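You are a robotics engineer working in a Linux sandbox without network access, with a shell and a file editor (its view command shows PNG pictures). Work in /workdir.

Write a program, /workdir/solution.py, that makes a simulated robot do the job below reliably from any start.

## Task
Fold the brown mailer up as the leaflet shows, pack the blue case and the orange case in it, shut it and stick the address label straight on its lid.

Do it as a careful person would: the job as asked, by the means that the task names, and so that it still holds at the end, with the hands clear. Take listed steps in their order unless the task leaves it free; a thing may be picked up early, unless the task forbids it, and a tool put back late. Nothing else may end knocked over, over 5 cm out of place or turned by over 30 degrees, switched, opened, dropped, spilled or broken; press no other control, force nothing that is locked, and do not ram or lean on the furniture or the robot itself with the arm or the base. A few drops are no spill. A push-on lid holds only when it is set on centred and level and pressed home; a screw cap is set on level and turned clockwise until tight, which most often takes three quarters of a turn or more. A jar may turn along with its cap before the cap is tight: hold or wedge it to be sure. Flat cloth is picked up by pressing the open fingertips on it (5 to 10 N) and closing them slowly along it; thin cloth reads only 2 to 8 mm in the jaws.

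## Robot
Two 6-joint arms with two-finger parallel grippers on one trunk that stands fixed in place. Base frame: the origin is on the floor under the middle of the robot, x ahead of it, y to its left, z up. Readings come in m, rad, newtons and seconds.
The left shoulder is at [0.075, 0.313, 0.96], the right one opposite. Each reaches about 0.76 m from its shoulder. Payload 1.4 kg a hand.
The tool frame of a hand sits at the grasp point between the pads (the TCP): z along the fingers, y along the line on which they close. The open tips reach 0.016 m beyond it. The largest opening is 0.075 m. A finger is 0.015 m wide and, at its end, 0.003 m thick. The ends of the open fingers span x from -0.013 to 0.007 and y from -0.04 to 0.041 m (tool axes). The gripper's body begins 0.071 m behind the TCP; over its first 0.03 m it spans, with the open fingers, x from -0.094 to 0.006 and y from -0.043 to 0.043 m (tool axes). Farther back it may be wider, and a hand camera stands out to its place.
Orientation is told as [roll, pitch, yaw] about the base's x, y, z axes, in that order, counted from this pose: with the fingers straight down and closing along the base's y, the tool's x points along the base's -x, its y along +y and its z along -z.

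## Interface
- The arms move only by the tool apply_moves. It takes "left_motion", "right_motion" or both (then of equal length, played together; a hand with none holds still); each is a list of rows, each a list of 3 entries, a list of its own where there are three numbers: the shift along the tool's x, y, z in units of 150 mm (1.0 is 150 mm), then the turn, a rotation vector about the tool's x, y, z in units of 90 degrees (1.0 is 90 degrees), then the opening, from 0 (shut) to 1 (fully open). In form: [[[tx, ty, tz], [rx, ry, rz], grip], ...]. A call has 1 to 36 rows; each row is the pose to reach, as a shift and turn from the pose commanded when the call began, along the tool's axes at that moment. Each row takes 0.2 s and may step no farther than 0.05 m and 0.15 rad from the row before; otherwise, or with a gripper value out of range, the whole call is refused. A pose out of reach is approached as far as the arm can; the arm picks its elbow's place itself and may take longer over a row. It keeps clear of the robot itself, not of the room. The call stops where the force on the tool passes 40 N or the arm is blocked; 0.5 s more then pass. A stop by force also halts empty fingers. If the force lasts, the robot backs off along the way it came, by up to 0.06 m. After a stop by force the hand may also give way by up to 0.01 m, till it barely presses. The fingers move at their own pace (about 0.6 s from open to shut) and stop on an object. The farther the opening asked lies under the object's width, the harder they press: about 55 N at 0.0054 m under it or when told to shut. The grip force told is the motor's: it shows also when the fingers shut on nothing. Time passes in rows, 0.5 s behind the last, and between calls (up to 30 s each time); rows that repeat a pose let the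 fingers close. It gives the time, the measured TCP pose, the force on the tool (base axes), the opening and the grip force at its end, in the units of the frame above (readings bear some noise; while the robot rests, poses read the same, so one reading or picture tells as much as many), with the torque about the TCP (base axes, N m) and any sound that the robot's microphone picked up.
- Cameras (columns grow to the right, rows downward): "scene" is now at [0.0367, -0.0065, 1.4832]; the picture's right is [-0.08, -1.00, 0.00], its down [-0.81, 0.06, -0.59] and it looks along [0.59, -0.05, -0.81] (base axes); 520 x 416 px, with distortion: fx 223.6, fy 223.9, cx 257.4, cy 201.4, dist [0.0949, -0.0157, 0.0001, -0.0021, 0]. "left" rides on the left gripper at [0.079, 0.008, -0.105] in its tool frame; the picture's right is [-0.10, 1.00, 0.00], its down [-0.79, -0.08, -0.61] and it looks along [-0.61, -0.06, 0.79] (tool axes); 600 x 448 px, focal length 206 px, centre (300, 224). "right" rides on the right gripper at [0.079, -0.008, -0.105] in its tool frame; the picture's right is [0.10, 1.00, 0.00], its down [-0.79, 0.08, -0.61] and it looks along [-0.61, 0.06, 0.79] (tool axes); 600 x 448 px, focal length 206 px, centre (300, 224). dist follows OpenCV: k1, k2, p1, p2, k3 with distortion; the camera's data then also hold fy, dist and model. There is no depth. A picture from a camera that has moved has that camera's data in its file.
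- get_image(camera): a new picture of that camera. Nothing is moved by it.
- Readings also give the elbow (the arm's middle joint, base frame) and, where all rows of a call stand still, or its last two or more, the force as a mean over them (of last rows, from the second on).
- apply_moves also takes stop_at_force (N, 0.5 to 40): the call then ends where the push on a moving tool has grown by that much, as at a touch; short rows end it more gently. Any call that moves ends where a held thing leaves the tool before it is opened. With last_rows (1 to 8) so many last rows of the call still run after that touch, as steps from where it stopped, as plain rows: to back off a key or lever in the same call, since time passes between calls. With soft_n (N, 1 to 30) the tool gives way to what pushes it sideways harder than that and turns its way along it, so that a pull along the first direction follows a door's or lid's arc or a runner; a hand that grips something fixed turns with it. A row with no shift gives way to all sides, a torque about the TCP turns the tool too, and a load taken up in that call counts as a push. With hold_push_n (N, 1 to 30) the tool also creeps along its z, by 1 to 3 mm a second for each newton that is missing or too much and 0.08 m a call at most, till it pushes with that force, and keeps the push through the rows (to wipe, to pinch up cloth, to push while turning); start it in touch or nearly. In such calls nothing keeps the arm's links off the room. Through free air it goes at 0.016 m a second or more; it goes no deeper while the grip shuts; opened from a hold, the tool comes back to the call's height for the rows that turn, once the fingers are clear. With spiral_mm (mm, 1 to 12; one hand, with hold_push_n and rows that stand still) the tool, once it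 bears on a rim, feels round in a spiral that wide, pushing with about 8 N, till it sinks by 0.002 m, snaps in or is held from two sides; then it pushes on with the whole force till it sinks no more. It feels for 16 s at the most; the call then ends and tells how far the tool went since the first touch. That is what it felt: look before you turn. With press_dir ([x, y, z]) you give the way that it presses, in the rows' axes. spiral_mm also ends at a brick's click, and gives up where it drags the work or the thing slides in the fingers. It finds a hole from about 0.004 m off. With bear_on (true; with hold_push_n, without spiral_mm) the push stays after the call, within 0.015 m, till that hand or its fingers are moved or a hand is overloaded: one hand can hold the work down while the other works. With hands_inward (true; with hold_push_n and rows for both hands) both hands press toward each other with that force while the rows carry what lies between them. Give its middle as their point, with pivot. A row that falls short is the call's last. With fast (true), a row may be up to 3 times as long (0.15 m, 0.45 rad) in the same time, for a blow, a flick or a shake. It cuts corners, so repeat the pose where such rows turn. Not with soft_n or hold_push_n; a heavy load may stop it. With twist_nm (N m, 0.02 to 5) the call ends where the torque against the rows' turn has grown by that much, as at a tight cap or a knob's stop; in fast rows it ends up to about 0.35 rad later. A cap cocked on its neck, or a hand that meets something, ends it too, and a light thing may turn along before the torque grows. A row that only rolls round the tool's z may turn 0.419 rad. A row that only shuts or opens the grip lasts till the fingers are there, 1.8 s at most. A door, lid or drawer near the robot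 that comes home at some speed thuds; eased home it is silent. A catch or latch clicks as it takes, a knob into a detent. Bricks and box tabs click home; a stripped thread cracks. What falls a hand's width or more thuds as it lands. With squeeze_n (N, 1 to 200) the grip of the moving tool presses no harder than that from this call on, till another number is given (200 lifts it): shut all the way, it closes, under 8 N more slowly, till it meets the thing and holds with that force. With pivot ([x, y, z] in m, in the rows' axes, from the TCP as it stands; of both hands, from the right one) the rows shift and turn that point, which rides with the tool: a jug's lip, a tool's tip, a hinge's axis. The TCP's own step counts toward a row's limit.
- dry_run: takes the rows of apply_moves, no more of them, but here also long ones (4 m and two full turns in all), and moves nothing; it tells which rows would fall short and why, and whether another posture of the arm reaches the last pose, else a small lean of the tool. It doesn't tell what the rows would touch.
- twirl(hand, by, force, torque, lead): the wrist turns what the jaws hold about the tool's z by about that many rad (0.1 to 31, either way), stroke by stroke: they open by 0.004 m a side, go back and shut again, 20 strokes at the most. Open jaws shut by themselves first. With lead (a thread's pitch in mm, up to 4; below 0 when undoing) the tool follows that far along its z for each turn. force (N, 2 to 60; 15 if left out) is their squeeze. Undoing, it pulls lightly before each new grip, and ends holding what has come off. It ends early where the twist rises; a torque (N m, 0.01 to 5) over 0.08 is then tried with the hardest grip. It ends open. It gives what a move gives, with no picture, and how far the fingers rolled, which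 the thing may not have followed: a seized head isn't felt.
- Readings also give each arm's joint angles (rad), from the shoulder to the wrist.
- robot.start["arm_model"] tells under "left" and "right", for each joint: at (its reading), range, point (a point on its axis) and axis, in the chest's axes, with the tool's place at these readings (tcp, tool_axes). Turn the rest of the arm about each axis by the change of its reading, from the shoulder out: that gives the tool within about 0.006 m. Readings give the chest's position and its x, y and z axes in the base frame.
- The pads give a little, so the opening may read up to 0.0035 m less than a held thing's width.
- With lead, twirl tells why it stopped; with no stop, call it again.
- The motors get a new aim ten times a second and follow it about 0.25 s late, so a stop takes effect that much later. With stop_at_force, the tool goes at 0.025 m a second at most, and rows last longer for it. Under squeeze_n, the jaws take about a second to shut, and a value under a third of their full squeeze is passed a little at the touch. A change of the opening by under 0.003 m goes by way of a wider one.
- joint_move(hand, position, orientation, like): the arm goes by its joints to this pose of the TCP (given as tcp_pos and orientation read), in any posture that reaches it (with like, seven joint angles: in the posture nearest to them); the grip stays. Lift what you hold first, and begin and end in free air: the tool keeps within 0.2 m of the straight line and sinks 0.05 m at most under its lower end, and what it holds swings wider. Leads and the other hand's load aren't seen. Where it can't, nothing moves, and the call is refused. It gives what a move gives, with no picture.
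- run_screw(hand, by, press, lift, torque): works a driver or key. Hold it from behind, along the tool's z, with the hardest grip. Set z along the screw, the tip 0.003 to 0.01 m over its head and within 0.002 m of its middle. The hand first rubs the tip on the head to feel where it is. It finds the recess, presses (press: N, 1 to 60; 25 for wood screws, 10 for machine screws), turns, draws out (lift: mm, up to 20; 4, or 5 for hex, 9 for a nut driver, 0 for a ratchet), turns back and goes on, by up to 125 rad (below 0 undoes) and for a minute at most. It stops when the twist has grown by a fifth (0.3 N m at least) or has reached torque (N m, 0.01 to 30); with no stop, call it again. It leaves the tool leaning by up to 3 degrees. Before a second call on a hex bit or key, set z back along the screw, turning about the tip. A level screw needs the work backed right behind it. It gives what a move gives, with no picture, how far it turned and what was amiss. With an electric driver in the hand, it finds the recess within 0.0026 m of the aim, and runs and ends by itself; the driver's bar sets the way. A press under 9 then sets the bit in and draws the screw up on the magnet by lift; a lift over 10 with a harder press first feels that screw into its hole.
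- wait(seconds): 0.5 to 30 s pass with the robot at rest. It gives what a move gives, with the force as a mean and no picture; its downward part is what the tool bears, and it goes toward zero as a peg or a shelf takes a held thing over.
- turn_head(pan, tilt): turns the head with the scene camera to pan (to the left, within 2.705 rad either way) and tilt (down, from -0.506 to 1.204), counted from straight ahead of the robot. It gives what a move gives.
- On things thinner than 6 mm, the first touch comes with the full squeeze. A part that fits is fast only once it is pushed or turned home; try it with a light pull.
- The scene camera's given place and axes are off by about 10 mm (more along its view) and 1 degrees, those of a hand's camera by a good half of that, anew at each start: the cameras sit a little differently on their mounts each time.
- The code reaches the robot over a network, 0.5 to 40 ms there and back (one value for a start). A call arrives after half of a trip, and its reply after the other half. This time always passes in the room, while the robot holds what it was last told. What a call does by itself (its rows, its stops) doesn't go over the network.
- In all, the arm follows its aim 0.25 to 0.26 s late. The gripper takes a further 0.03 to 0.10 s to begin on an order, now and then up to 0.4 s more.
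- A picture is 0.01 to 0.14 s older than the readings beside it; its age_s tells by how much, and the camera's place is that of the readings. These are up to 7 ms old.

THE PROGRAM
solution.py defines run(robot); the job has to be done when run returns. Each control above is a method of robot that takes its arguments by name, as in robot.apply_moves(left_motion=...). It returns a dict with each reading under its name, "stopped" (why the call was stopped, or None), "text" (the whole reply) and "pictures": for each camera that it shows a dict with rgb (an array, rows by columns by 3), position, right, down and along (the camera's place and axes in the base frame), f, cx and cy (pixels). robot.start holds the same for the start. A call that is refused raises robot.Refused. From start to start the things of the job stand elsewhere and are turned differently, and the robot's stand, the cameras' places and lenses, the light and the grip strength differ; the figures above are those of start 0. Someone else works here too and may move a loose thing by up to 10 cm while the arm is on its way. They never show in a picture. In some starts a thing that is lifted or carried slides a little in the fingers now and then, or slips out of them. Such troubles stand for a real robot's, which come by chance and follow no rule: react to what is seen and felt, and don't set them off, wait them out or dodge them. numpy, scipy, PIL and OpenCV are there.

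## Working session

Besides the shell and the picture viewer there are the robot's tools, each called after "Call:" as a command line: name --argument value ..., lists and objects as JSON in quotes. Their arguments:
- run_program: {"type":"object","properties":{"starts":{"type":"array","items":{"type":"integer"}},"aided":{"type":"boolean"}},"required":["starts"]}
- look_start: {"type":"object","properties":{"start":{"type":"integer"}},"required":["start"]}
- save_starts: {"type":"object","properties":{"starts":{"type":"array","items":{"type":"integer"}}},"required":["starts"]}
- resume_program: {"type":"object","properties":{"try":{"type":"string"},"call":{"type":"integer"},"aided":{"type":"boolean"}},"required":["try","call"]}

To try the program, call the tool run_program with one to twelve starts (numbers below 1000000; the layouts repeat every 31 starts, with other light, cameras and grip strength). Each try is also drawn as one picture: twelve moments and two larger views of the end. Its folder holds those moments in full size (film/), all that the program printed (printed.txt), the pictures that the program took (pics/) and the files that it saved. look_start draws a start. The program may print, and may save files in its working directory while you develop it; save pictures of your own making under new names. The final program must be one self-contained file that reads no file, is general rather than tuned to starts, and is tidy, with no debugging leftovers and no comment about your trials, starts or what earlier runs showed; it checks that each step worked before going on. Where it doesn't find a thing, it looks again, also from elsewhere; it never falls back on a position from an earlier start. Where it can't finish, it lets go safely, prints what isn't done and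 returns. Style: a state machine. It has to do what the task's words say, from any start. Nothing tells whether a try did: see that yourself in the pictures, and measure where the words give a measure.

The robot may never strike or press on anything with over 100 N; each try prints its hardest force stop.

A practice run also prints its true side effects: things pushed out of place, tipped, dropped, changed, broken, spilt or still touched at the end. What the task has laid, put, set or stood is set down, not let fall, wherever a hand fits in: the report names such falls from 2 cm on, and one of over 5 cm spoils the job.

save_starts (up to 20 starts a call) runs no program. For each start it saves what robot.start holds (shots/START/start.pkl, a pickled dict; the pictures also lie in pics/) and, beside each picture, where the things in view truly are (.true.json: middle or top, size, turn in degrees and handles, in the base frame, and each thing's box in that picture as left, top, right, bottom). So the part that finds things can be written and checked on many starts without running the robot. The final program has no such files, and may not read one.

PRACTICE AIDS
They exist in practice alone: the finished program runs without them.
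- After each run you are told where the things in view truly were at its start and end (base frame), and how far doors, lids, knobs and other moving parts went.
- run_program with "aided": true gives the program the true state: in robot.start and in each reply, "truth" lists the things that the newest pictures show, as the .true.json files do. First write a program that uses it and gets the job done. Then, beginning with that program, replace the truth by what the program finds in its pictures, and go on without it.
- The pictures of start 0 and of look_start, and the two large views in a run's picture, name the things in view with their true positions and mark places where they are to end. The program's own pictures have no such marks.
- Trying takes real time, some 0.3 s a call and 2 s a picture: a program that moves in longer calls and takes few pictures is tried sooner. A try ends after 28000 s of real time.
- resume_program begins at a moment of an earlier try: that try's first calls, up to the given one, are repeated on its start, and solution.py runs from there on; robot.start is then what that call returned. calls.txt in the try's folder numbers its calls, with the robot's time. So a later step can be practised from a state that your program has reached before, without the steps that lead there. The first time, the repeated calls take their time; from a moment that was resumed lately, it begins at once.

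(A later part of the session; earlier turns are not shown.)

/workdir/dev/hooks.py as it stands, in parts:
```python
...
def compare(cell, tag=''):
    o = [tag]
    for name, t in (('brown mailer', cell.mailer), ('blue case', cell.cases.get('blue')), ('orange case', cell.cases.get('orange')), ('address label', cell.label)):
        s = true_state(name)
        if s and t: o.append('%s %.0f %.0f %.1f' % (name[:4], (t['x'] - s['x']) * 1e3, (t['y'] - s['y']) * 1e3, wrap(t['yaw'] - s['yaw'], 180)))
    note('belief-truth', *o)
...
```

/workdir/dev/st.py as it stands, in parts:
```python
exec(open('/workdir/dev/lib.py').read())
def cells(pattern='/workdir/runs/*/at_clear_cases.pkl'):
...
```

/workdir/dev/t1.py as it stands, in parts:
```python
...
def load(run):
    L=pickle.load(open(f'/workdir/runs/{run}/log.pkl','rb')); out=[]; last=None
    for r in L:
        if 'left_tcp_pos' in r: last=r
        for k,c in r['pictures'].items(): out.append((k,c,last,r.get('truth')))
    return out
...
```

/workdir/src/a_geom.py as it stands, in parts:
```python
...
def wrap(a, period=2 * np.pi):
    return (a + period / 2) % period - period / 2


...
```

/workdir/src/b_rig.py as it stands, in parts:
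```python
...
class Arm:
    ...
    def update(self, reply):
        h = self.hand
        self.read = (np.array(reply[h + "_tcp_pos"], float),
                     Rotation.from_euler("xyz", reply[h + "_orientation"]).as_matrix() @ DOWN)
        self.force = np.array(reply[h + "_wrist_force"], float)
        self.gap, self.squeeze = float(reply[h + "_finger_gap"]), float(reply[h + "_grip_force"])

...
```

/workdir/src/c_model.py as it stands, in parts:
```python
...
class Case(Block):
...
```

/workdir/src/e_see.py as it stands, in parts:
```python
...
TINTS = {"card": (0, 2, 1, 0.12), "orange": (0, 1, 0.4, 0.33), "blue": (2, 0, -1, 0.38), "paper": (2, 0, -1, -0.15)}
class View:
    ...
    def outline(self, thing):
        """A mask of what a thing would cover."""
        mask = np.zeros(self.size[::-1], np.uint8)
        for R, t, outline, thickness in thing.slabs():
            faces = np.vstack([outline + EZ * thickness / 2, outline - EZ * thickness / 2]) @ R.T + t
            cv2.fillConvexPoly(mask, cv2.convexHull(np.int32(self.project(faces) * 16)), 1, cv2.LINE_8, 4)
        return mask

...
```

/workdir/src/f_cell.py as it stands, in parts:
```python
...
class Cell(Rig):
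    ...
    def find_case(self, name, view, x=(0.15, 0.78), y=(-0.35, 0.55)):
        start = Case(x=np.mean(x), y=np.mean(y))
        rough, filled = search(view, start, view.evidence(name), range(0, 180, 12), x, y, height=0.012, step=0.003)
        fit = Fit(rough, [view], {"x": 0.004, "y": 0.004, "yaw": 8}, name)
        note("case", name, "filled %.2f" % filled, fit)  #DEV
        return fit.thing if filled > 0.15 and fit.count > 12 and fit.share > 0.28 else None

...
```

View /workdir/my/a.png

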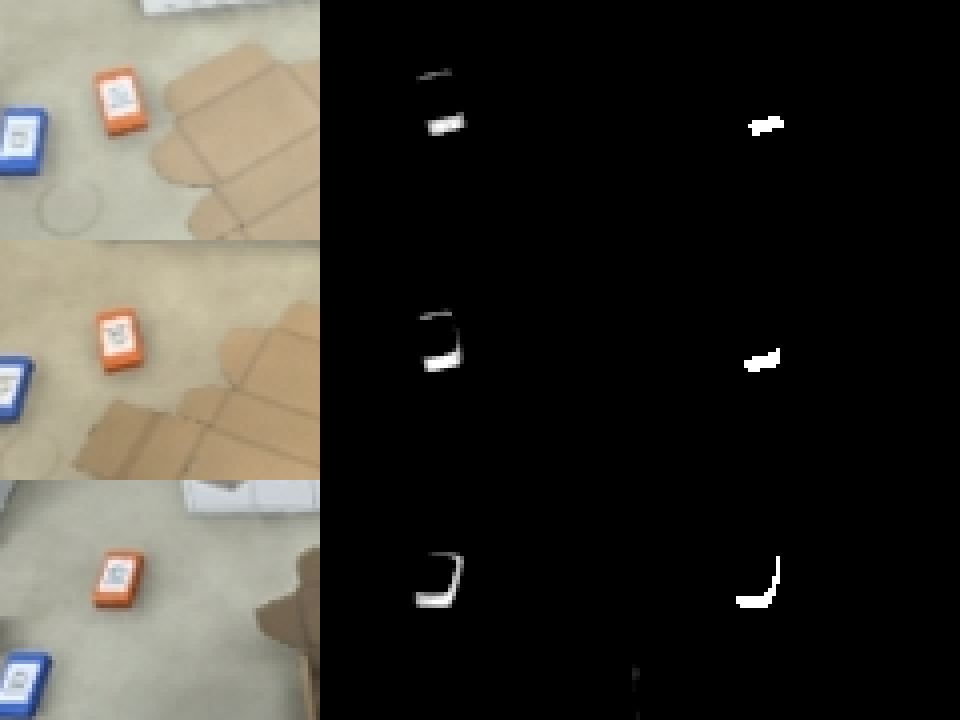

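```bash
cd /workdir; cat > /tmp/mkset.py <<'E'
exec(open('/workdir/dev/lib.py').read())
out=[]
for d in sorted(glob.glob('runs/10[0167]_start*')+glob.glob('runs/097_*')):
    V=[]
    with open(d+'/views.pkl','rb') as f:
        while True:
            try: V.append(pickle.load(f))
            except EOFError: break
    log=open(d+'/log.txt').read().split('\n')
    times=sorted({int(l.split()[0]) for l in log if ' case orange filled' in l})
    took=[]
    for r in V:
        if any(abs(r['t']-t)<=0.51 for t in times) and r['n']>0 and 'orange case' in r['truth'] and r['truth']['orange case']['centre'][2]<0.7495:
            key=(r['camera'],tuple(r['truth']['orange case']['centre']),round(r['belief'].get('back',0)/50))
            if key not in took: took.append(key); r['run']=d[5:]; r['truth']={k:v for k,v in r['truth'].items() if 'case' in k}; [r['view'].pop(k,None) for k in ('colour','table_light')]; out.append(r)
pickle.dump(out,open('/tmp/orange.pkl','wb')); print(len(out),sum(r['camera']=='scene' for r in out))
E
python /tmp/mkset.py; cat > /tmp/b.py <<'E'
exec(open('/workdir/dev/lib.py').read())
import sys
N=[]
def note(*a): N.append(a)
S=pickle.load(open('/tmp/orange.pkl','rb')); c=object.__new__(Cell)
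for thr in map(float,sys.argv[1:]):
    TINTS['orange']=(0,1,0.4,thr); rows=[]; bad=[]
    for r in S:
        v=object.__new__(View); v.__dict__.update(r['view']); v.rgb=np.float32(cv2.imdecode(v.rgb,-1)); v.open=np.float32(cv2.imdecode(v.open,-1))
        t=r['truth']['orange case']; T=Case(x=t['centre'][0],y=t['centre'][1],yaw=t['yaw'])
        if (v.outline(T)*v.open).sum()<0.8*v.outline(T).sum() or not v.outline(T).any(): continue
        k=c.find_case('orange',v); fit=N[-1][3]; k=fit.thing
        e=(np.linalg.norm(k.middle-T.middle)*1000,abs(wrap(k['yaw']-T['yaw'],180)),float(N[-1][2][7:]),fit.count,fit.share,r['camera']=='scene'); rows.append(e)
        if e[0]>9 or e[1]>9: bad.append('%s/%s%d:%.0f,%.0f,%.2f'%(r['run'].replace('_start',':'),r['camera'][0],r['n'],e[0],e[1],e[4]))
    rows=np.array(rows)
    for sc in (1,0):
        x=rows[rows[:,5]==sc]; print(thr,'scene' if sc else 'hand',len(x),'err50/95',np.percentile(x[:,:2],[50,95],axis=0).round(1).T.tolist(),'fill/n/share 0,5,50%',np.percentile(x[:,2:5],[0,5,50],axis=0).round(2).T.tolist())
    print('  bad',*bad[:12],flush=True)
E
python /tmp/b.py 0.33 0.21 > /tmp/b0 & python /tmp/b.py 0.26 0.17 > /tmp/b1; wait; cat /tmp/b0 /tmp/b1
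```

```text
256 151
0.33 scene 151 err50/95 [[5.1, 36.6], [0.9, 20.8]] fill/n/share 0,5,50% [[0.12, 0.18, 0.32], [4.0, 18.0, 37.0], [0.07, 0.31, 0.64]]
0.33 hand 105 err50/95 [[76.5, 855.9], [33.0, 89.0]] fill/n/share 0,5,50% [[0.0, 0.0, 0.27], [0.0, 0.0, 0.0], [0.0, 0.0, 0.0]]
  bad 097:0/s1:43,3,0.67 097:0/l57:816,78,0.00 097:0/l58:804,78,0.00 097:1/l29:781,43,0.00 097:10/l29:66,2,0.00 097:11/l29:796,16,0.00 097:11/l30:761,16,0.00 097:3/s1:29,1,0.55 097:3/l34:65,1,0.35 097:4/s1:14,1,0.34 097:4/l29:77,62,0.00 097:4/s30:5,14,0.31
0.21 scene 151 err50/95 [[5.0, 28.7], [1.0, 2.7]] fill/n/share 0,5,50% [[0.24, 0.33, 0.44], [32.0, 34.0, 45.0], [0.55, 0.59, 0.78]]
0.21 hand 105 err50/95 [[76.4, 855.9], [33.0, 89.0]] fill/n/share 0,5,50% [[0.0, 0.0, 0.29], [0.0, 0.0, 0.0], [0.0, 0.0, 0.0]]
  bad 097:0/s1:42,3,0.79 097:0/l57:816,78,0.00 097:0/l58:804,78,0.00 097:1/l29:781,43,0.00 097:10/l29:64,62,0.03 097:11/s1:10,0,0.78 097:11/l29:796,16,0.00 097:11/l30:761,16,0.00 097:3/s1:29,1,0.57 097:3/l34:65,1,0.35 097:4/s1:14,2,0.59 097:4/l29:79,62,0.00
0.26 scene 151 err50/95 [[5.1, 28.7], [1.0, 2.5]] fill/n/share 0,5,50% [[0.2, 0.29, 0.38], [20.0, 28.0, 44.0], [0.34, 0.48, 0.76]]
0.26 hand 105 err50/95 [[76.4, 855.9], [34.0, 89.0]] fill/n/share 0,5,50% [[0.0, 0.0, 0.28], [0.0, 0.0, 0.0], [0.0, 0.0, 0.0]]
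  bad 097:0/s1:43,3,0.78 097:0/l57:816,78,0.00 097:0/l58:804,78,0.00 097:1/l29:781,43,0.00 097:10/l29:66,2,0.02 097:11/s1:9,1,0.78 097:11/l29:796,16,0.00 097:11/l30:761,16,0.00 097:3/s1:29,1,0.57 097:3/l34:65,1,0.35 097:4/s1:14,1,0.43 097:4/l29:89,62,0.00
0.17 scene 151 err50/95 [[5.0, 29.0], [1.1, 3.1]] fill/n/share 0,5,50% [[0.32, 0.38, 0.48], [33.0, 37.0, 46.0], [0.57, 0.64, 0.79]]
0.17 hand 105 err50/95 [[76.6, 855.9], [34.0, 89.0]] fill/n/share 0,5,50% [[0.0, 0.0, 0.29], [0.0, 0.0, 0.0], [0.0, 0.0, 0.0]]
  bad 097:0/s1:42,3,0.79 097:0/l57:816,78,0.00 097:0/l58:804,78,0.00 097:1/l29:781,43,0.00 097:10/l29:64,62,0.00 097:11/s1:9,0,0.78 097:11/l29:796,16,0.00 097:11/l30:761,16,0.00 097:3/s1:28,1,0.57 097:3/l34:65,1,0.35 097:4/s1:15,3,0.64 097:4/l29:79,62,0.00
```

```bash
cd /workdir; ls; wc -l src/*; cat mk.sh
```

```text
__pycache__
dev
l
mk.sh
my
old
pics
runs
shots
solution.py
src
src_bak_1710
src_bak_1850
src_bak_1935
src_bak_2020
src_bak_2045
src_bak_2100
start0
trb
   114 src/a_geom.py
   192 src/b_rig.py
   180 src/c_model.py
   121 src/d_plan.py
   275 src/e_see.py
   252 src/f_cell.py
   150 src/g_poses.py
   237 src/h_layout.py
   348 src/i_skills.py
   664 src/j_job.py
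  2533 total
#!/bin/bash
# development build: library + hooks + stdin
cd /workdir; cat - > /tmp/exp.py; cat src/[a-y]_*.py dev/hooks.py /tmp/exp.py > solution.py; python -c "compile(open('solution.py').read(),'s','exec')"
```

```bash
cd /workdir; cat src/j_job.py
```

```text
# ---------------------------------------------------------------- the job, as a state machine

# For each state that sorts things out after a failure, the states that it serves.
REVIEWS = {
    "look_round": (),
    "review_blank": ("clear_cases", "slide_blank", "pinch_side", "take_front"),
    "review_front": ("raise_floor", "crease_back", "stand_front"),
    "review_side": ("fold_ears", "lift_side", "roll_side", "seat_side", "swap_hands"),
    "review_box": ("place_box", "pack", "fold_wings", "bend_flap", "tuck_lid", "press_lid", "check_lid"),
    "review_label": ("take_label", "stick_label", "smooth_label")}
TRIES = 4
PARTS = ("left side", "right side", "blue case", "orange case", "lid", "label")


class Job(Skills):
    """Each state is a method that does one step, checks it and names the next state."""

    def __init__(self, robot):
        super().__init__(robot)
        self.grasp = FRONT_GRASP
        self.side = "left"
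        self.done, self.visits = set(), Counter()

    def work(self, state="look_round"):
        failures = Counter()
        while state:
            dev_state(self, state)  #DEV
            self.visits[state] += 1
            try:
                state = getattr(self, state)()
            except (Trouble, self.robot.Refused) as trouble:
                dev_trouble(self, trouble)  #DEV
                failures[state, self.side] += 1
                if failures[state, self.side] == TRIES:
                    return self.give_up(trouble)
                state = next(review for review, states in REVIEWS.items() if state in (review, *states))

    def give_up(self, trouble):
        for _ in range(2):
            with suppress(Trouble, self.robot.Refused):
                self.clear_hands()
        note("GAVE UP")  #DEV
        print("Stopped, as %s. Not done: %s." % (trouble, ", ".join(part for part in PARTS if part not in self.done)))

    # ------------------------------------------------------------ getting ready

    def look_round(self):
        self.take(self.robot.turn_head(pan=0.0, tilt=1.0))
        self.park("right", "left")
        view = self.look()
        fit = self.find_blank(view, LOOSE)
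        self.mailer = fit.thing
        if self.sight_blank(view) is None:
            raise Trouble("the flat mailer isn't to be seen")
        self.survey(view)
        self.calibrate()
        self.survey(self.look())
        x, y, yaw = STATIONS["closing"][0]
        self.choose_label_hold([Mailer(x=x, y=y, yaw=yaw + turn) for turn in (-10, 0, 10)])
        for name in STATIONS:
            self.choose_station(name, but=CASES)
        return "clear_cases"

    def clear_cases(self):
        """Take the cases out of the room that the folding needs."""
        self.measure()
        for name in CASES:
            self.spot_case(name)
        balls = self.work_balls()
        for name in sorted(CASES, key=lambda name: self.cases[name]["x"]):
            room = (self.cases[name].distance(balls[:, :3]) - balls[:, 3]).min()
            if room < 0.012:
                self.move_case(name, balls, room)
        self.park()
        for name in CASES:
            self.spot_case(name)
        return "slide_blank"

    def slide_blank(self):
        self.measure()
        for _ in range(9):
            if apart(self.mailer, self.stations["scoop"]) < 0.014:
                return "pinch_side"
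            self.slide_stroke(self.slide_path()[1])
        raise Trouble("the blank doesn't slide to its place")

    def review_blank(self):
        self.clear_hands()
        self.mailer = Mailer(x=self.mailer["x"], y=self.mailer["y"], yaw=self.mailer["yaw"])
        return "clear_cases"

    # ------------------------------------------------------------ front and back wall

    def touch_end(self, m, tilt, grip):
        """Run the left hand's outer fingertip along the table up to the end of the left side. Gives the blank as it is felt there."""
        def way(r, **more):
            return end_way(m, 0, r, tilt, grip, **more)

        self.run("left", way(125, above=8), way(124, above=2), way(124, down=4), step=0.007, ramp=2)
        self.run("left", way(115, inward=4, down=4), step=0.007, ramp=1.5, rest=1)
        miss = m.own(self["left"].tip(finger_toward(way(0).R, -EZ))) + [FLOOR_X + 114, 0, 0]
        dev_side('touch %s' % miss)  #DEV
        x, y, z = m.at(np.clip(miss[0], -6, 6), 0, np.clip(miss[2], -4, 4))
        return m.but(x=x, y=y, z=z - TABLE)

    def scoop_side(self, m):
        """Curl the end up by the friction of a pad on its edge, till it stays off the table; then slide the pad under it and pinch."""
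        for tilt, lifts in ((10, (2, 10)), (14, (2, 10, 20, 31))):
            felt = self.touch_end(m, tilt, 0.55)
            self.run("left", end_way(felt, 0, 115, tilt, 0.55, inward=4), end_way(felt, 2, 115, tilt, 0.55, inward=4), step=0.005, ramp=1.5)
            self.run("left", *[end_way(felt, lift, 114, tilt, 0.55, inward=3.5, up=0.5) for lift in lifts[1:]], step=0.009, rest=len(lifts) // 2)
            dev_side('up')  #DEV
            self.run("left", end_way(felt, lifts[-1] / 3, 115, tilt, 0.55, inward=1.5), end_way(felt, lifts[-1] / 3, 127, tilt, 0.55), step=0.012)
            dev_side('off')  #DEV
        self.run("left", end_way(felt, 0, 125, 25, 0.36, above=4), end_way(felt, 0, 123, 25, 0.36, down=2), end_way(felt, 0, 114, 25, 0.36, inward=2.5, down=2), step=0.007, ramp=1.5)
        dev_side('in')  #DEV
        self.run("left", end_way(felt, 5, 112, 35, 0.36, inward=2.5), end_way(felt, 9, 106, 50, 0.36, inward=2.5), end_way(felt, 12, 96, 62, 0.3, inward=2.5, up=0.3), step=0.007, rest=1)
        dev_side('under')  #DEV
        R = self["left"].goal.R
        finger = finger_toward(R, -EZ)
        tip = self["left"].tip(finger)
        self.run("left", at_tip(tip, R, 0.3, finger, m.way(1, 0, 0.5)), at_tip(tip, R, 0.04, finger, 0.5 * EZ))
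        return self.shut("left")

    def pinch_side(self):
        """Work a finger under the end of the left side, which is limp enough for that, while the right hand holds the blank."""
        m = self.mailer
        point = m.at(40, -10, 3)
        R = self.best_axes("right", [(m, point + EZ * 0.001, end_way(m, 0, 123, 10, 0.6))], ("floor", "table"), m.R @ heading(-20, 62, 0, -1), (0, 15, 28, 40))
        self.go("left", end_way(m, 0, 123, 10, 0.6, above=25))
        self.go("right", at_tip(point + EZ * 0.025, R))
        m = self.confirm()
        self.press_on(at_tip(m.at(40, -10, 3), R), "right", 14)
        for _ in range(4):
            if self.scoop_side(m):
                break
            self.run("left", end_way(m, 12, 130, 50, 0.55), end_way(m, 6, 125, 10, 0.55), step=0.02)
        else:
            raise Trouble("the left hand doesn't get under the blank")
        self.lift_off("right")
        return "take_front"

    def take_front(self):
        """Lift the blank by its left side, and hand its front wall to the right hand."""
        self.park("right")
        self.mailer = hanging(self.stations["handover"])
        start, end = self["left"].goal, lifted_way(self.mailer)
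        self.run("left", start.but(EZ * 0.03), start.toward(end, 0.25).but(EZ * 0.02), end, step=0.02)
        self.wait(1)
        sway = {"x": 0.012, "y": 0.012, "yaw": 5, "roll": 5, "pitch": 5, "back": 2, "left outer": 6, "left inner": 8}
        self.go("right", front_way(self.measure(sway).but(front=4), FRONT_GRASP).back(0.055, 0.9))
        way = front_way(self.measure(sway).but(front=4), FRONT_GRASP)
        self.run("right", way.back(0.04, 0.9), way.but(grip=0.9), step=0.015)
        self.run("right", way.but(grip=0.16), rest=1)
        if not self.shut("right"):
            raise Trouble("the right hand missed the front wall")
        self.let_go("left", 0.6, 0.05)
        return "raise_floor"

    def measure_grasp(self, free):
        """See the mailer, and with it where the right hand holds the front wall."""
        R, t = self.measure(free).frames["front"]
        (x, y, _), fingers = (self["right"].tip() - t) @ R * 1000, self["right"].pose[1][:, 2] @ R
        self.grasp = x, -FLOOR_Y - y, np.degrees(np.arctan2(-fingers[0], fingers[1]))
        note("grasp", np.array(self.grasp))  #DEV

    def hold_front(self, *steps, **options):
        """Take the front wall through (mailer, push) pairs."""
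        self.run("right", *[front_way(m, self.grasp, push) for m, push in steps], **options)
        self.mailer = steps[-1][0]

    def raise_floor(self):
        """Stand the floor up about the back crease, while the left hand holds the back wall down."""
        self.hold_front((self.stations["raising"].but(plate=20, front=8, z=0.008), (0, 0)), step=0.015)
        self.mailer = self.stations["raising"].but(propped=1, pitch=-16, back=7, front=9)
        self.measure_grasp({"pitch": 4, "roll": 3, "front": 4, "back": 4})
        m = self.stations["raising"].but(plate=20, front=8)
        point = m.at(-25, 80, 3)
        scenes = [(m.but(plate=a), point + EZ * 0.001, front_way(m.but(plate=a), self.grasp)) for a in (20, 82)]
        R = self.best_axes("left", scenes, ("back", "lid", "table"), m.R @ aim(lean(15, 126), rot_z(200 * DEG)[:, 0]), (0, 15, 28, 40))
        self.go("left", at_tip(point + EZ * 0.04, R))
        self.run_both({"left": at_tip(point + EZ * 0.014, R), "right": front_way(m, self.grasp)}, step=0.012)
        self.press_on(at_tip(point, R), "left", 16)
        self.mailer = m.but(plate=22, front=5)
        self.measure_grasp({"plate": 3, "front": 4, "lid": 3})
        m = self.mailer.but(front=3, lid=0)
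        for plate in (35, 60, 82):
            c, s = np.cos(plate * DEG), np.sin(plate * DEG)
            self.hold_front((m.but(plate=plate), (2 * s + plate / 20 * c, 2 * c - plate / 20 * s)), step=0.015)
        self.lift_off("left", 0.02)
        self.done.add("floor")
        self.park("left")
        return "crease_back"

    def crease_back(self):
        """Turn the blank to where the right hand can bend the back crease right over, and then to where its sides are folded."""
        m, there = self.mailer.but(yaw=wrap(self.mailer["yaw"], 360), front=2), self.stations["creasing"]
        self.hold_front((m.but(plate=76, z=0.005), (0, 0)), *[(spun(m, there, t).but(plate=76 + 10 * t, z=0.008), (0, 0)) for t in np.linspace(0, 1, 7)])
        for plate, push in ((88, (0, -2)), (95, (1.5, -6)), (108, (1, -6)), (120, (0, -6)), (132, (-1, -5)), (143, (-1.5, -4))):
            self.hold_front((there.but(plate=plate), push), step=0.012)
        self.hold_front((there.but(plate=151), (-1.5, -4)))
        self.wait(20)
        self.done.add("back")
        self.hold_front((there.but(plate=120), (0, -3)), (there.but(plate=100, z=0.008), (0, 0)))
        m = self.stations["left"]
        self.hold_front(*[(swung_back(there, m, t), (0, 0)) for t in np.linspace(0, 1, 6)])
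        return "stand_front"

    def stand_front(self):
        """Lay the floor on the table, which leaves the back wall standing, and fold the front wall up."""
        m = self.mailer.but({name: self.stations["left"][name] for name in ("x", "y", "z", "yaw", "roll", "pitch", "plate", "back")})
        self.hold_front((m.but(plate=36, front=4, z=0.004), (0, 0)), (m.but(plate=20, front=24), (0, -2)),
                        (m.but(front=52), (0, -3)), (m.but(front=75), (0, -4)), (m.but(front=88), (0, -5)), step=0.015)
        self.fold(back=78, front=87)
        self.measure_grasp({"back": 8, "lid": 3, "front": 3})
        return "fold_ears"

    def review_front(self):
        """Take the front wall again if it was lost and stands off the table."""
        self.withdraw("left")
        if not self["right"].holds:
            self.withdraw("right")
            self.fold(z=0, roll=0, pitch=0, propped=0)
            stances = [{"plate": 0, "back": 0}] + [{"plate": a * on_lid, "back": a * (1 - on_lid)} for a in (25, 50, 75) for on_lid in (0, 1)]
            m = self.measure({"plate": 8, "back": 8, "front": 10}, [stances, [{"front": a} for a in (0, 30, 55)]])
            way = front_way(m, FRONT_GRASP)
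            if way.tip[2] < TABLE + 0.012:
                return "review_blank"
            self.go("right", way.back(0.05, 0.5))
            self.run("right", way.but(grip=0.5), step=0.015)
            if not self.shut("right"):
                raise Trouble("the right hand missed the front wall")
            self.grasp = FRONT_GRASP
        return "stand_front" if "back" in self.done else "crease_back" if "floor" in self.done else "raise_floor"

    # ------------------------------------------------------------ the sides

    def fold_ears(self):
        """Fold in the two ears of a side, while the other hand presses the box onto the table."""
        hand, s = self.side, -SIDE[self.side]
        self.run(OTHER[hand], self[OTHER[hand]].goal.but(push=-12 * EZ), ramp=4)
        for wall, k, spot in (("back", 1, (35, 17)), ("front", -1, (31, 27))):
            ear = "%s %s ear" % (hand, wall)
            if ear not in self.done:
                usual = aim(lean(40, 90 - 90 * s - 25 * k * s), -s * EX)
                self.overbend(hand, ear, (s * (EAR_X + spot[0]), k * (FLOOR_Y + spot[1])), 158, 40 / spot[0], usual,
                              (20, 30, 40, 50, 60), [self.mailer.but(back=92)] * (wall == "back"))
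                self.done.add(ear)
        self.measure({"back": 5, "lid": 3})
        return "lift_side"

    def lift_side(self):
        """Tip the box with the other hand, so that a fingertip gets under a side that lies flat, and set it down again."""
        m, hand, other = self.mailer, self.side, OTHER[self.side]
        self.clicked = False
        self.go(hand, side_way(m, hand, 0, 0, 60, r=76, y=-20, off=0, above=20))
        hold = self.ease(other)

        def tipped(share):
            if hand == "left":
                return hold.but(EZ * 0.04 * share)
            return turned(hold, m.at(-85, 0, 0), m.way(0, -12 * DEG * share, 0)).but(push=-3 * EZ)

        self.run(other, tipped(1), step=0.02)
        self.run(hand, side_way(m, hand, 0, 0, 60, r=36, y=-20, off=0, above=13), step=0.015)
        lifts = [side_way(m, hand, 20, 0, 60, y=-16, press=1), side_way(m, hand, 25, 0, 59, press=1.3), side_way(m, hand, 30, 0, 56, press=1.3)]
        self.run_both({hand: lifts, other: [tipped(0.5), hold, hold.but(push=-14 * EZ)]}, step=0.012, ramp=5)
        self.fold(side_folds(hand, 30, 0))
        m = self.measure({"back": 4, hand + " outer": 10, hand + " inner": 8})
        if m[hand + " outer"] < 9:
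            raise Trouble("the fingertip didn't get under the %s side" % hand)
        self.run(hand, side_way(m, hand, 50, 0, 42, press=1.2), step=0.012)
        if hand == "left":
            self.stand_side(rest=3)
            self.run(hand, side_way(m, hand, 60, 0, 30), side_way(m, hand, 35, 0, 50), side_way(m, hand, 35, 0, 50, r=80), step=0.015)
            self.fold(side_folds(hand, 50, 0))
            self.nudge_back()
            self.meet_side()
        return "roll_side"
< truncated lines 282-382 >
...d + " side" not in self.done and hand == "left":
            return "review_front"
        if not self[holder].holds or hand + " side" in self.done:
            self.take_side()
            return "swap_hands"
        if hand + " front ear" not in self.done or m[hand + " outer"] < 25:
            return "fold_ears"
        self.clicked = m[hand + " top"] + m[hand + " inner"] > 150  # it stays rolled by itself only with its tab in
        if self.clicked:
            self.go(hand, side_grip(m, hand, 0.5).back(0.075))
            self.run(hand, side_grip(m, hand, 0.5).but(EZ * 0.003), step=0.015)
            return "seat_side"
        if hand == "left" and m["back"] < 82:
            self.nudge_back()
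        self.meet_side()
        return "roll_side"

    # ------------------------------------------------------------ packing and closing

    def place_box(self):
        """Carry the box to where it is packed and shut."""
        if not self.parked("right"):
            self.let_go("right", 0.4, 0.08)
            self.park("right")
        self.fold(BOXED)
        self.choose_station("closing", but=[name for name in CASES if name + " case" in self.done])
        self.carry_box(self.stations["closing"])
        self.let_go("left", 0.45, 0.08)
        return "pack"

    def pack(self):
        """Lay the cases side by side into the box."""
        for _ in range(6):
            self.park()
            self.measure({"back": 3, "lid": 3})
            view = self.look()
            inside = {name: self.case_in_box(name, view) for name in CASES}
            self.done -= {name + " case" for name in CASES}
            self.done |= {name + " case" for name in CASES if inside[name] is not None}
            outside = [name for name in CASES if inside[name] is None]
            if not outside:
                return "fold_wings"
            for name in outside:
                self.spot_case(name)
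            name = max(outside, key=lambda name: self.case_hold(name, self.cases[name], [PACKING_LEAN])[2])
            room = self.case_hold(name, self.cases[name], [PACKING_LEAN])[2]
            if room < 0.002:
                rim = rim_points(self.mailer)
                self.move_case(name, np.c_[rim, np.full(len(rim), 0.02)], room)
            taken = [x for x in inside.values() if x is not None]
            self.pack_case(name, -30 * np.sign(taken[0]) if taken else 30)
        raise Trouble("the cases don't stay in the box")

    def hold_flap(self, hand, x):
        """Pinch the tuck flap. The hand goes along with the lid as the pinch bends it, so that the box stays where it is."""
        def opened(m):
            return flap_grip(m.but(flap=max(10, m["flap"])), hand, x, np.clip(flap_slope(m), 25, 60), 0.8)

        self.go(hand, opened(self.mailer).back(0.06))
        m = self.confirm({"back": 3, "lid": 4, "flap": 8})
        self.run(hand, opened(m), step=0.015)
        tilt = np.clip(flap_slope(m), 20, 60)
        bend = tilt - flap_slope(m)
        self.fold(lid=m["lid"] + 0.35 * bend, flap=m["flap"] + 0.65 * bend)
        if not self.shut(hand, 40, flap_grip(self.mailer, hand, x, tilt)):
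            raise Trouble("the %s hand missed the tuck flap" % hand)
        self.run(hand, flap_grip(self.mailer, hand, x, tilt, push=(0, -3)))

    def measure_lid(self):
        """See the box with its lid standing open, and how far its wings are folded."""
        wings = [hand + " wing" for hand in HANDS]
        return self.measure({"back": 3, "lid": 4, "flap": 8} | dict.fromkeys(wings, 10),
                            [[{wing: angle} for angle in (0, 30, 60, 95)] for wing in wings])

    def fold_wings(self):
        """Fold each wing of the lid in, while the other hand steadies the lid by its tuck flap."""
        for turn, hand in enumerate(("right", "left") * 3):
            s, wing = -SIDE[hand], hand + " wing"
            enough = 92 if turn < 4 else 84
            if self.measure_lid()[wing] < enough:
                self.hold_flap(OTHER[hand], -25 * s)
                m = self.measure({"back": 3, "lid": 5, "flap": 8})
                self.overbend(hand, wing, (s * (LID_X + 32), 160), 178, 2.2, aim(lean(60, 90 - 100 * s), -s * EX), (30, 45, 60, 75),
                              counter=self[OTHER[hand]].goal.but(push=m.way(0, -3.5, -3)))
                self.park(hand)
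                self.let_go(OTHER[hand], 0.8, 0.07)
                self.fold(lid=0, flap=8, back=83)
                self.park()
            elif self.mailer[OTHER[hand] + " wing"] >= enough:
                self.fold(WINGS_IN)
                return "bend_flap"
        raise Trouble("the lid's wings don't stay folded")

    def bend_flap(self):
        """Crease the tuck flap with the right hand."""
        self.hold_flap("right", BENDING_X)
        m = self.mailer.but(back=81)
        for lid, tilt in ((-4, 35), (-14, 55), (-18, 72), (-20, 87)):
            if tilt > flap_slope(m):
                self.run("right", flap_grip(m.but(lid=lid, flap=tilt + 9 - lid), "right", BENDING_X, tilt, push=(0.7, -2.5)), step=0.015)
        self.wait(3)
        self.run("right", flap_grip(m.but(back=83, lid=0, flap=62), "right", BENDING_X, 55), step=0.02)
        self.let_go("right", 0.8, 0.07)
        self.fold(back=83, lid=0, flap=56)
        self.park("right")
        self.measure({"back": 3, "lid": 4, "flap": 10})
        return "tuck_lid"

    def tuck_lid(self):
        """Hold the flap bent between the left fingertips and bring the lid down, till the right hand takes it over."""
        def standing(m):
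            return m.but(back=83, lid=max(0, m["back"] + m["lid"] - 83), flap=56)

        self.go("left", flap_press(standing(self.mailer), 15, 1, off=25))
        m = standing(self.confirm({"back": 3, "lid": 4, "flap": 8}))
        self.run("left", flap_press(m, 5, 1, off=4), step=0.01)
        for lid, flap, tilt, grip, press, down in ((5, 72, 5, 1, 0.3, 1.5), (8, 95, 0, 0.9, 1, 2), (8, 112, 0, 0.65, 1.3, 2)):
            self.run("left", flap_press(m.but(lid=m["lid"] + lid, flap=flap), tilt, grip, press=press, down=down), step=0.01)
        for back, lid, flap, tilt, down, forward in (
                (84, 8, 130, 0, 2, 0), (85, 10, 140, 0, 2, 0), (90, 20, 140, 8, 3, 0.5), (90, 32, 140, 16, 2.5, 0),
                (90, 45, 136, 20, 2.5, 0), (90, 56, 128, 20, 2.5, 0), (90, 65, 116, 20, 2.5, 0), (90, 73, 104, 20, 2.5, 0)):
            pose = m.but(back=back, lid=max(lid, m["lid"] + 8), flap=flap)
            self.run("left", flap_span(pose, tilt, 32 if lid < 60 else 26, down, forward), step=0.01)
            _, behind, below = (self["left"].goal.tip - self["left"].tip()) @ m.R
            if lid == 10 and behind > 0.007 and below < -0.012:
                self.fold(lid=m["lid"] + 5, flap=50)
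                raise Trouble("the tuck flap doesn't bend")
            if lid >= 45 and self.lag("left") > 0.025:
                self.fold(back=86, lid=lid - 20, flap=80)
                raise Trouble("the lid catches on the box")
        self.mailer = m = m.but(lid=84, flap=86)
        self.meet_lid()
        way = self["left"].goal.back(0, 0.9)
        self.run("left", way.but(m.way(0, -0.012, 0.006)), way.but(m.way(-0.02, -0.015, 0.06)), step=0.01)
        self.park("left")
        return "press_lid"

    def meet_lid(self):
        self.go("right", lid_press(self.mailer, off=25), margin=0.005)
        self.run("right", lid_press(self.mailer, off=4), lid_press(self.mailer, press=3), step=0.008)

    def press_lid(self):
        """Press the lid home with the right hand, and draw it toward the front wall, which seats the flap."""
        if self.parked("right"):
            self.meet_lid()
        m = self.mailer.but(back=83)
        self.run("right", *[lid_press(m.but(lid=lid), press=force) for lid, force in ((90, 3), (95, 4), (98, 6))], step=0.008, rest=1)
        way = self["right"].goal
        self.run("right", way.but(m.way(0, -0.008, 0), push=m.way(0, -2.5, -7)), step=0.004, rest=2)
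        self.wait(10)
        self.lift_off("right", 0.05)
        self.fold(SHUT)
        self.park()
        return "check_lid"

    def check_lid(self):
        """Look at the lid from the side, to see that it has stayed down."""
        m = self.measure({"back": 3})
        view = self.peer("left", m.at(0, -10, 58), m.at(-215, -45, 125))
        seen = self.measure({"z": 0.004, "back": 2, "lid": 6}, [[{"lid": angle} for angle in (45, 60, 75, 90)]], view)
        gaping = 180 - seen["back"] - seen["lid"]
        self.mailer = m.but(back=seen["back"], lid=seen["lid"])
        self.park("left")
        self.done.discard("lid")
        if gaping > 4.5 and self.visits["press_lid"] < 3 + ("label" in self.done):
            return "press_lid"
        if gaping > 12:
            raise Trouble("the lid doesn't stay shut")
        self.done.add("lid")
        self.fold(SHUT)
        return None if "label" in self.done else "take_label"

    def review_box(self):
        """See how the box stands, and fetch it if it has been moved to where the hands have no room."""
        self.clear_hands()
        lids = [{"lid": angle} for angle in (0, 20, 40, 55, 90)] if self.visits["tuck_lid"] else [{}]
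        m = self.measure({"back": 3, "lid": 6, "flap": 12}, [lids])
        if m["lid"] > 35:
            return "press_lid"
        if apart(m, self.stations["closing"]) > 0.025 and self.station_room("closing", m) < 0.002:
            self.take_side()
            return "place_box"
        return "fold_wings" if self.done >= {name + " case" for name in CASES} else "pack"

    # ------------------------------------------------------------ the label

    def take_label(self):
        """Pinch the end of the label that stands out from the feeder, and peel it off upward."""
        self.find_label(self.look())
        self.choose_label_hold([self.mailer])

        def way(y, z, grip):
            return label_way(self.label, self.label_hold, (0, y, z), grip, self.label_rise)

        self.go("right", way(-62, 13, 0.5))
        fit = Fit(self.label, [self.look("right")], {"x": 0.004, "y": 0.004, "yaw": 3}, "bright")
        note("label", self.label, fit); compare(self)  #DEV
        if fit.share > 0.7 and apart(fit.thing, self.label) < 0.015:
            self.set_label(fit.thing)
        else:
            before = self.label
            self.find_label(self.look())
            if apart(before, self.label) > 0.01:
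                raise Moved("the label has been moved")
        rise = self.label_rise * DEG
        self.run("right", way(-24, 1, 0.5), step=0.01)
        self.shut("right", 20, way(-11 - 13 * np.cos(rise), 13 * np.sin(rise), 0))
        self.run("right", *[way(y, z, 0) for y, z in ((-22, 15), (-20, 25), (-14, 45), (-10, 75))], step=0.005)
        return "stick_label"

    def sight_label(self):
        """Hold the label over the lid and look at both. Gives the box as the right hand has to take it to be, for the label to land right."""
        m = self.measure()
        self.go("right", label_way(m, self.label_hold, (LABEL_X, LABEL_PINCH, 110), 0, 30))
        x, y, z = m.at(LABEL_X, LABEL_PINCH + 24 * np.cos(30 * DEG), 110 - 24 * np.sin(30 * DEG))
        usual = Label(x=x, y=y, z=z - TABLE, yaw=m["yaw"], pitch=-30)
        view = self.peer("left", usual.middle, usual.middle + m.way(-0.07, 0.01, 0.19))
        m = self.measure(view=view)
        rough, _ = search(view, usual, view.evidence("bright"), range(-24, 25, 6), (x - 0.025, x + 0.025), (y - 0.025, y + 0.025), z - TABLE, 0.002)
        fit = Fit(rough, [view], {"x": 0.003, "y": 0.003, "z": 0.003, "yaw": 4, "pitch": 4}, "paper")
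        note("held label", usual, fit, TRUTH.get("address label"))  #DEV
        if fit.count < 15 or fit.share < 0.5:
            raise Trouble("the right hand doesn't hold the label")
        turn = fit.thing["yaw"] - usual["yaw"]
        pinch = m.at(LABEL_X, LABEL_PINCH, 0) + usual.at(0, -24, 0) - fit.thing.at(0, -24, 0)
        return m.placed((LABEL_X, LABEL_PINCH), pinch, m["yaw"] - turn)

    def stick_label(self):
        """Lay the label on the lid, hold it there with the left hand, let it go and smooth it down."""
        aimed = self.sight_label()
        m = self.mailer

        def way(y, z, rise=25, grip=0.0, down=0):
            return label_way(aimed, self.label_hold, (LABEL_X, LABEL_PINCH + y, z), grip, rise, down)

        def wipe(y, z, down=0):
            return wipe_way(m, LABEL_X, y, z, down)

        self.run("right", way(0, 110, 30), way(0, 95, 30), way(-1, 87, 30), step=0.006)
        self.run("right", way(-5, 76, 27), way(-6, 67), way(-6, 62, down=1), step=0.004, rest=1)
        self.go("left", wipe(23, 85), margin=0.008)
        self.run("left", wipe(23, 64), wipe(23, 58, 2), wipe(23, 58, 6), step=0.006, rest=1)
        self.run("right", way(-6, 67, grip=0.16), rest=1, squeeze_n=200)
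        self.run("right", way(-27, 68, grip=0.16), way(-38, 80, grip=0.16), step=0.004)
        self.park("right")
        self.run("left", wipe(-2, 58, 6), wipe(-28, 58, 6), step=0.006)
        self.lift_off("left", 0.05)
        self.park()
        return "smooth_label"

    def smooth_label(self):
        """See that the label lies on the lid, and press its corners on."""
        m = self.measure()
        view = self.peer("left", m.at(0, 0, 58), m.at(-70, -10, 250))
        m = self.measure(view=view)
        x, y, z = m.at(LABEL_X, 0, 58)
        rough, filled = search(view, Label(x=x, y=y, z=z - TABLE, yaw=m["yaw"]), view.evidence("bright"), range(-40, 41, 8),
                               (x - 0.035, x + 0.035), (y - 0.05, y + 0.05), z - TABLE, 0.002)
        fit = Fit(rough, [view], {"x": 0.003, "y": 0.003, "yaw": 4}, "paper")
        note("stuck label %.2f" % filled, fit, m.own(fit.thing.middle), fit.thing["yaw"] - m["yaw"]); dev_label()  #DEV
        if filled < 0.4 or fit.share < 0.6:
            raise Trouble("the label doesn't lie on the lid")
        corners = [m.own(fit.thing.at(x, y, 0))[:2] for x, y in ((-15, 24), (15, 24), (15, -24), (-15, -24))]
        self.go("left", wipe_way(m, *corners[0], 85), margin=0.008)
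        for x, y in corners:
            self.run("left", *[wipe_way(m, x, y, z, down) for z, down in ((72, 0), (62, 0), (58, 2), (58, 6))], step=0.008, rest=1)
            self.run("left", wipe_way(m, x, y, 58), wipe_way(m, x, y, 72), step=0.008, ramp=3)
        self.lift_off("left")
        self.park()
        dev_label()  #DEV
        self.done.add("label")
        return "check_lid"

    def review_label(self):
        """See whether the label is still on its feeder, in the right hand or on the lid."""
        self.withdraw("left")
        if not self.parked("right"):
            self.lift_off("right", 0.04)
            self.go("right", PARK["right"].but(grip=self["right"].goal.grip))
        with suppress(Trouble):
            self.find_label(self.look())
            return "take_label"
        return "smooth_label" if self["right"].goal.grip else "stick_label"
```

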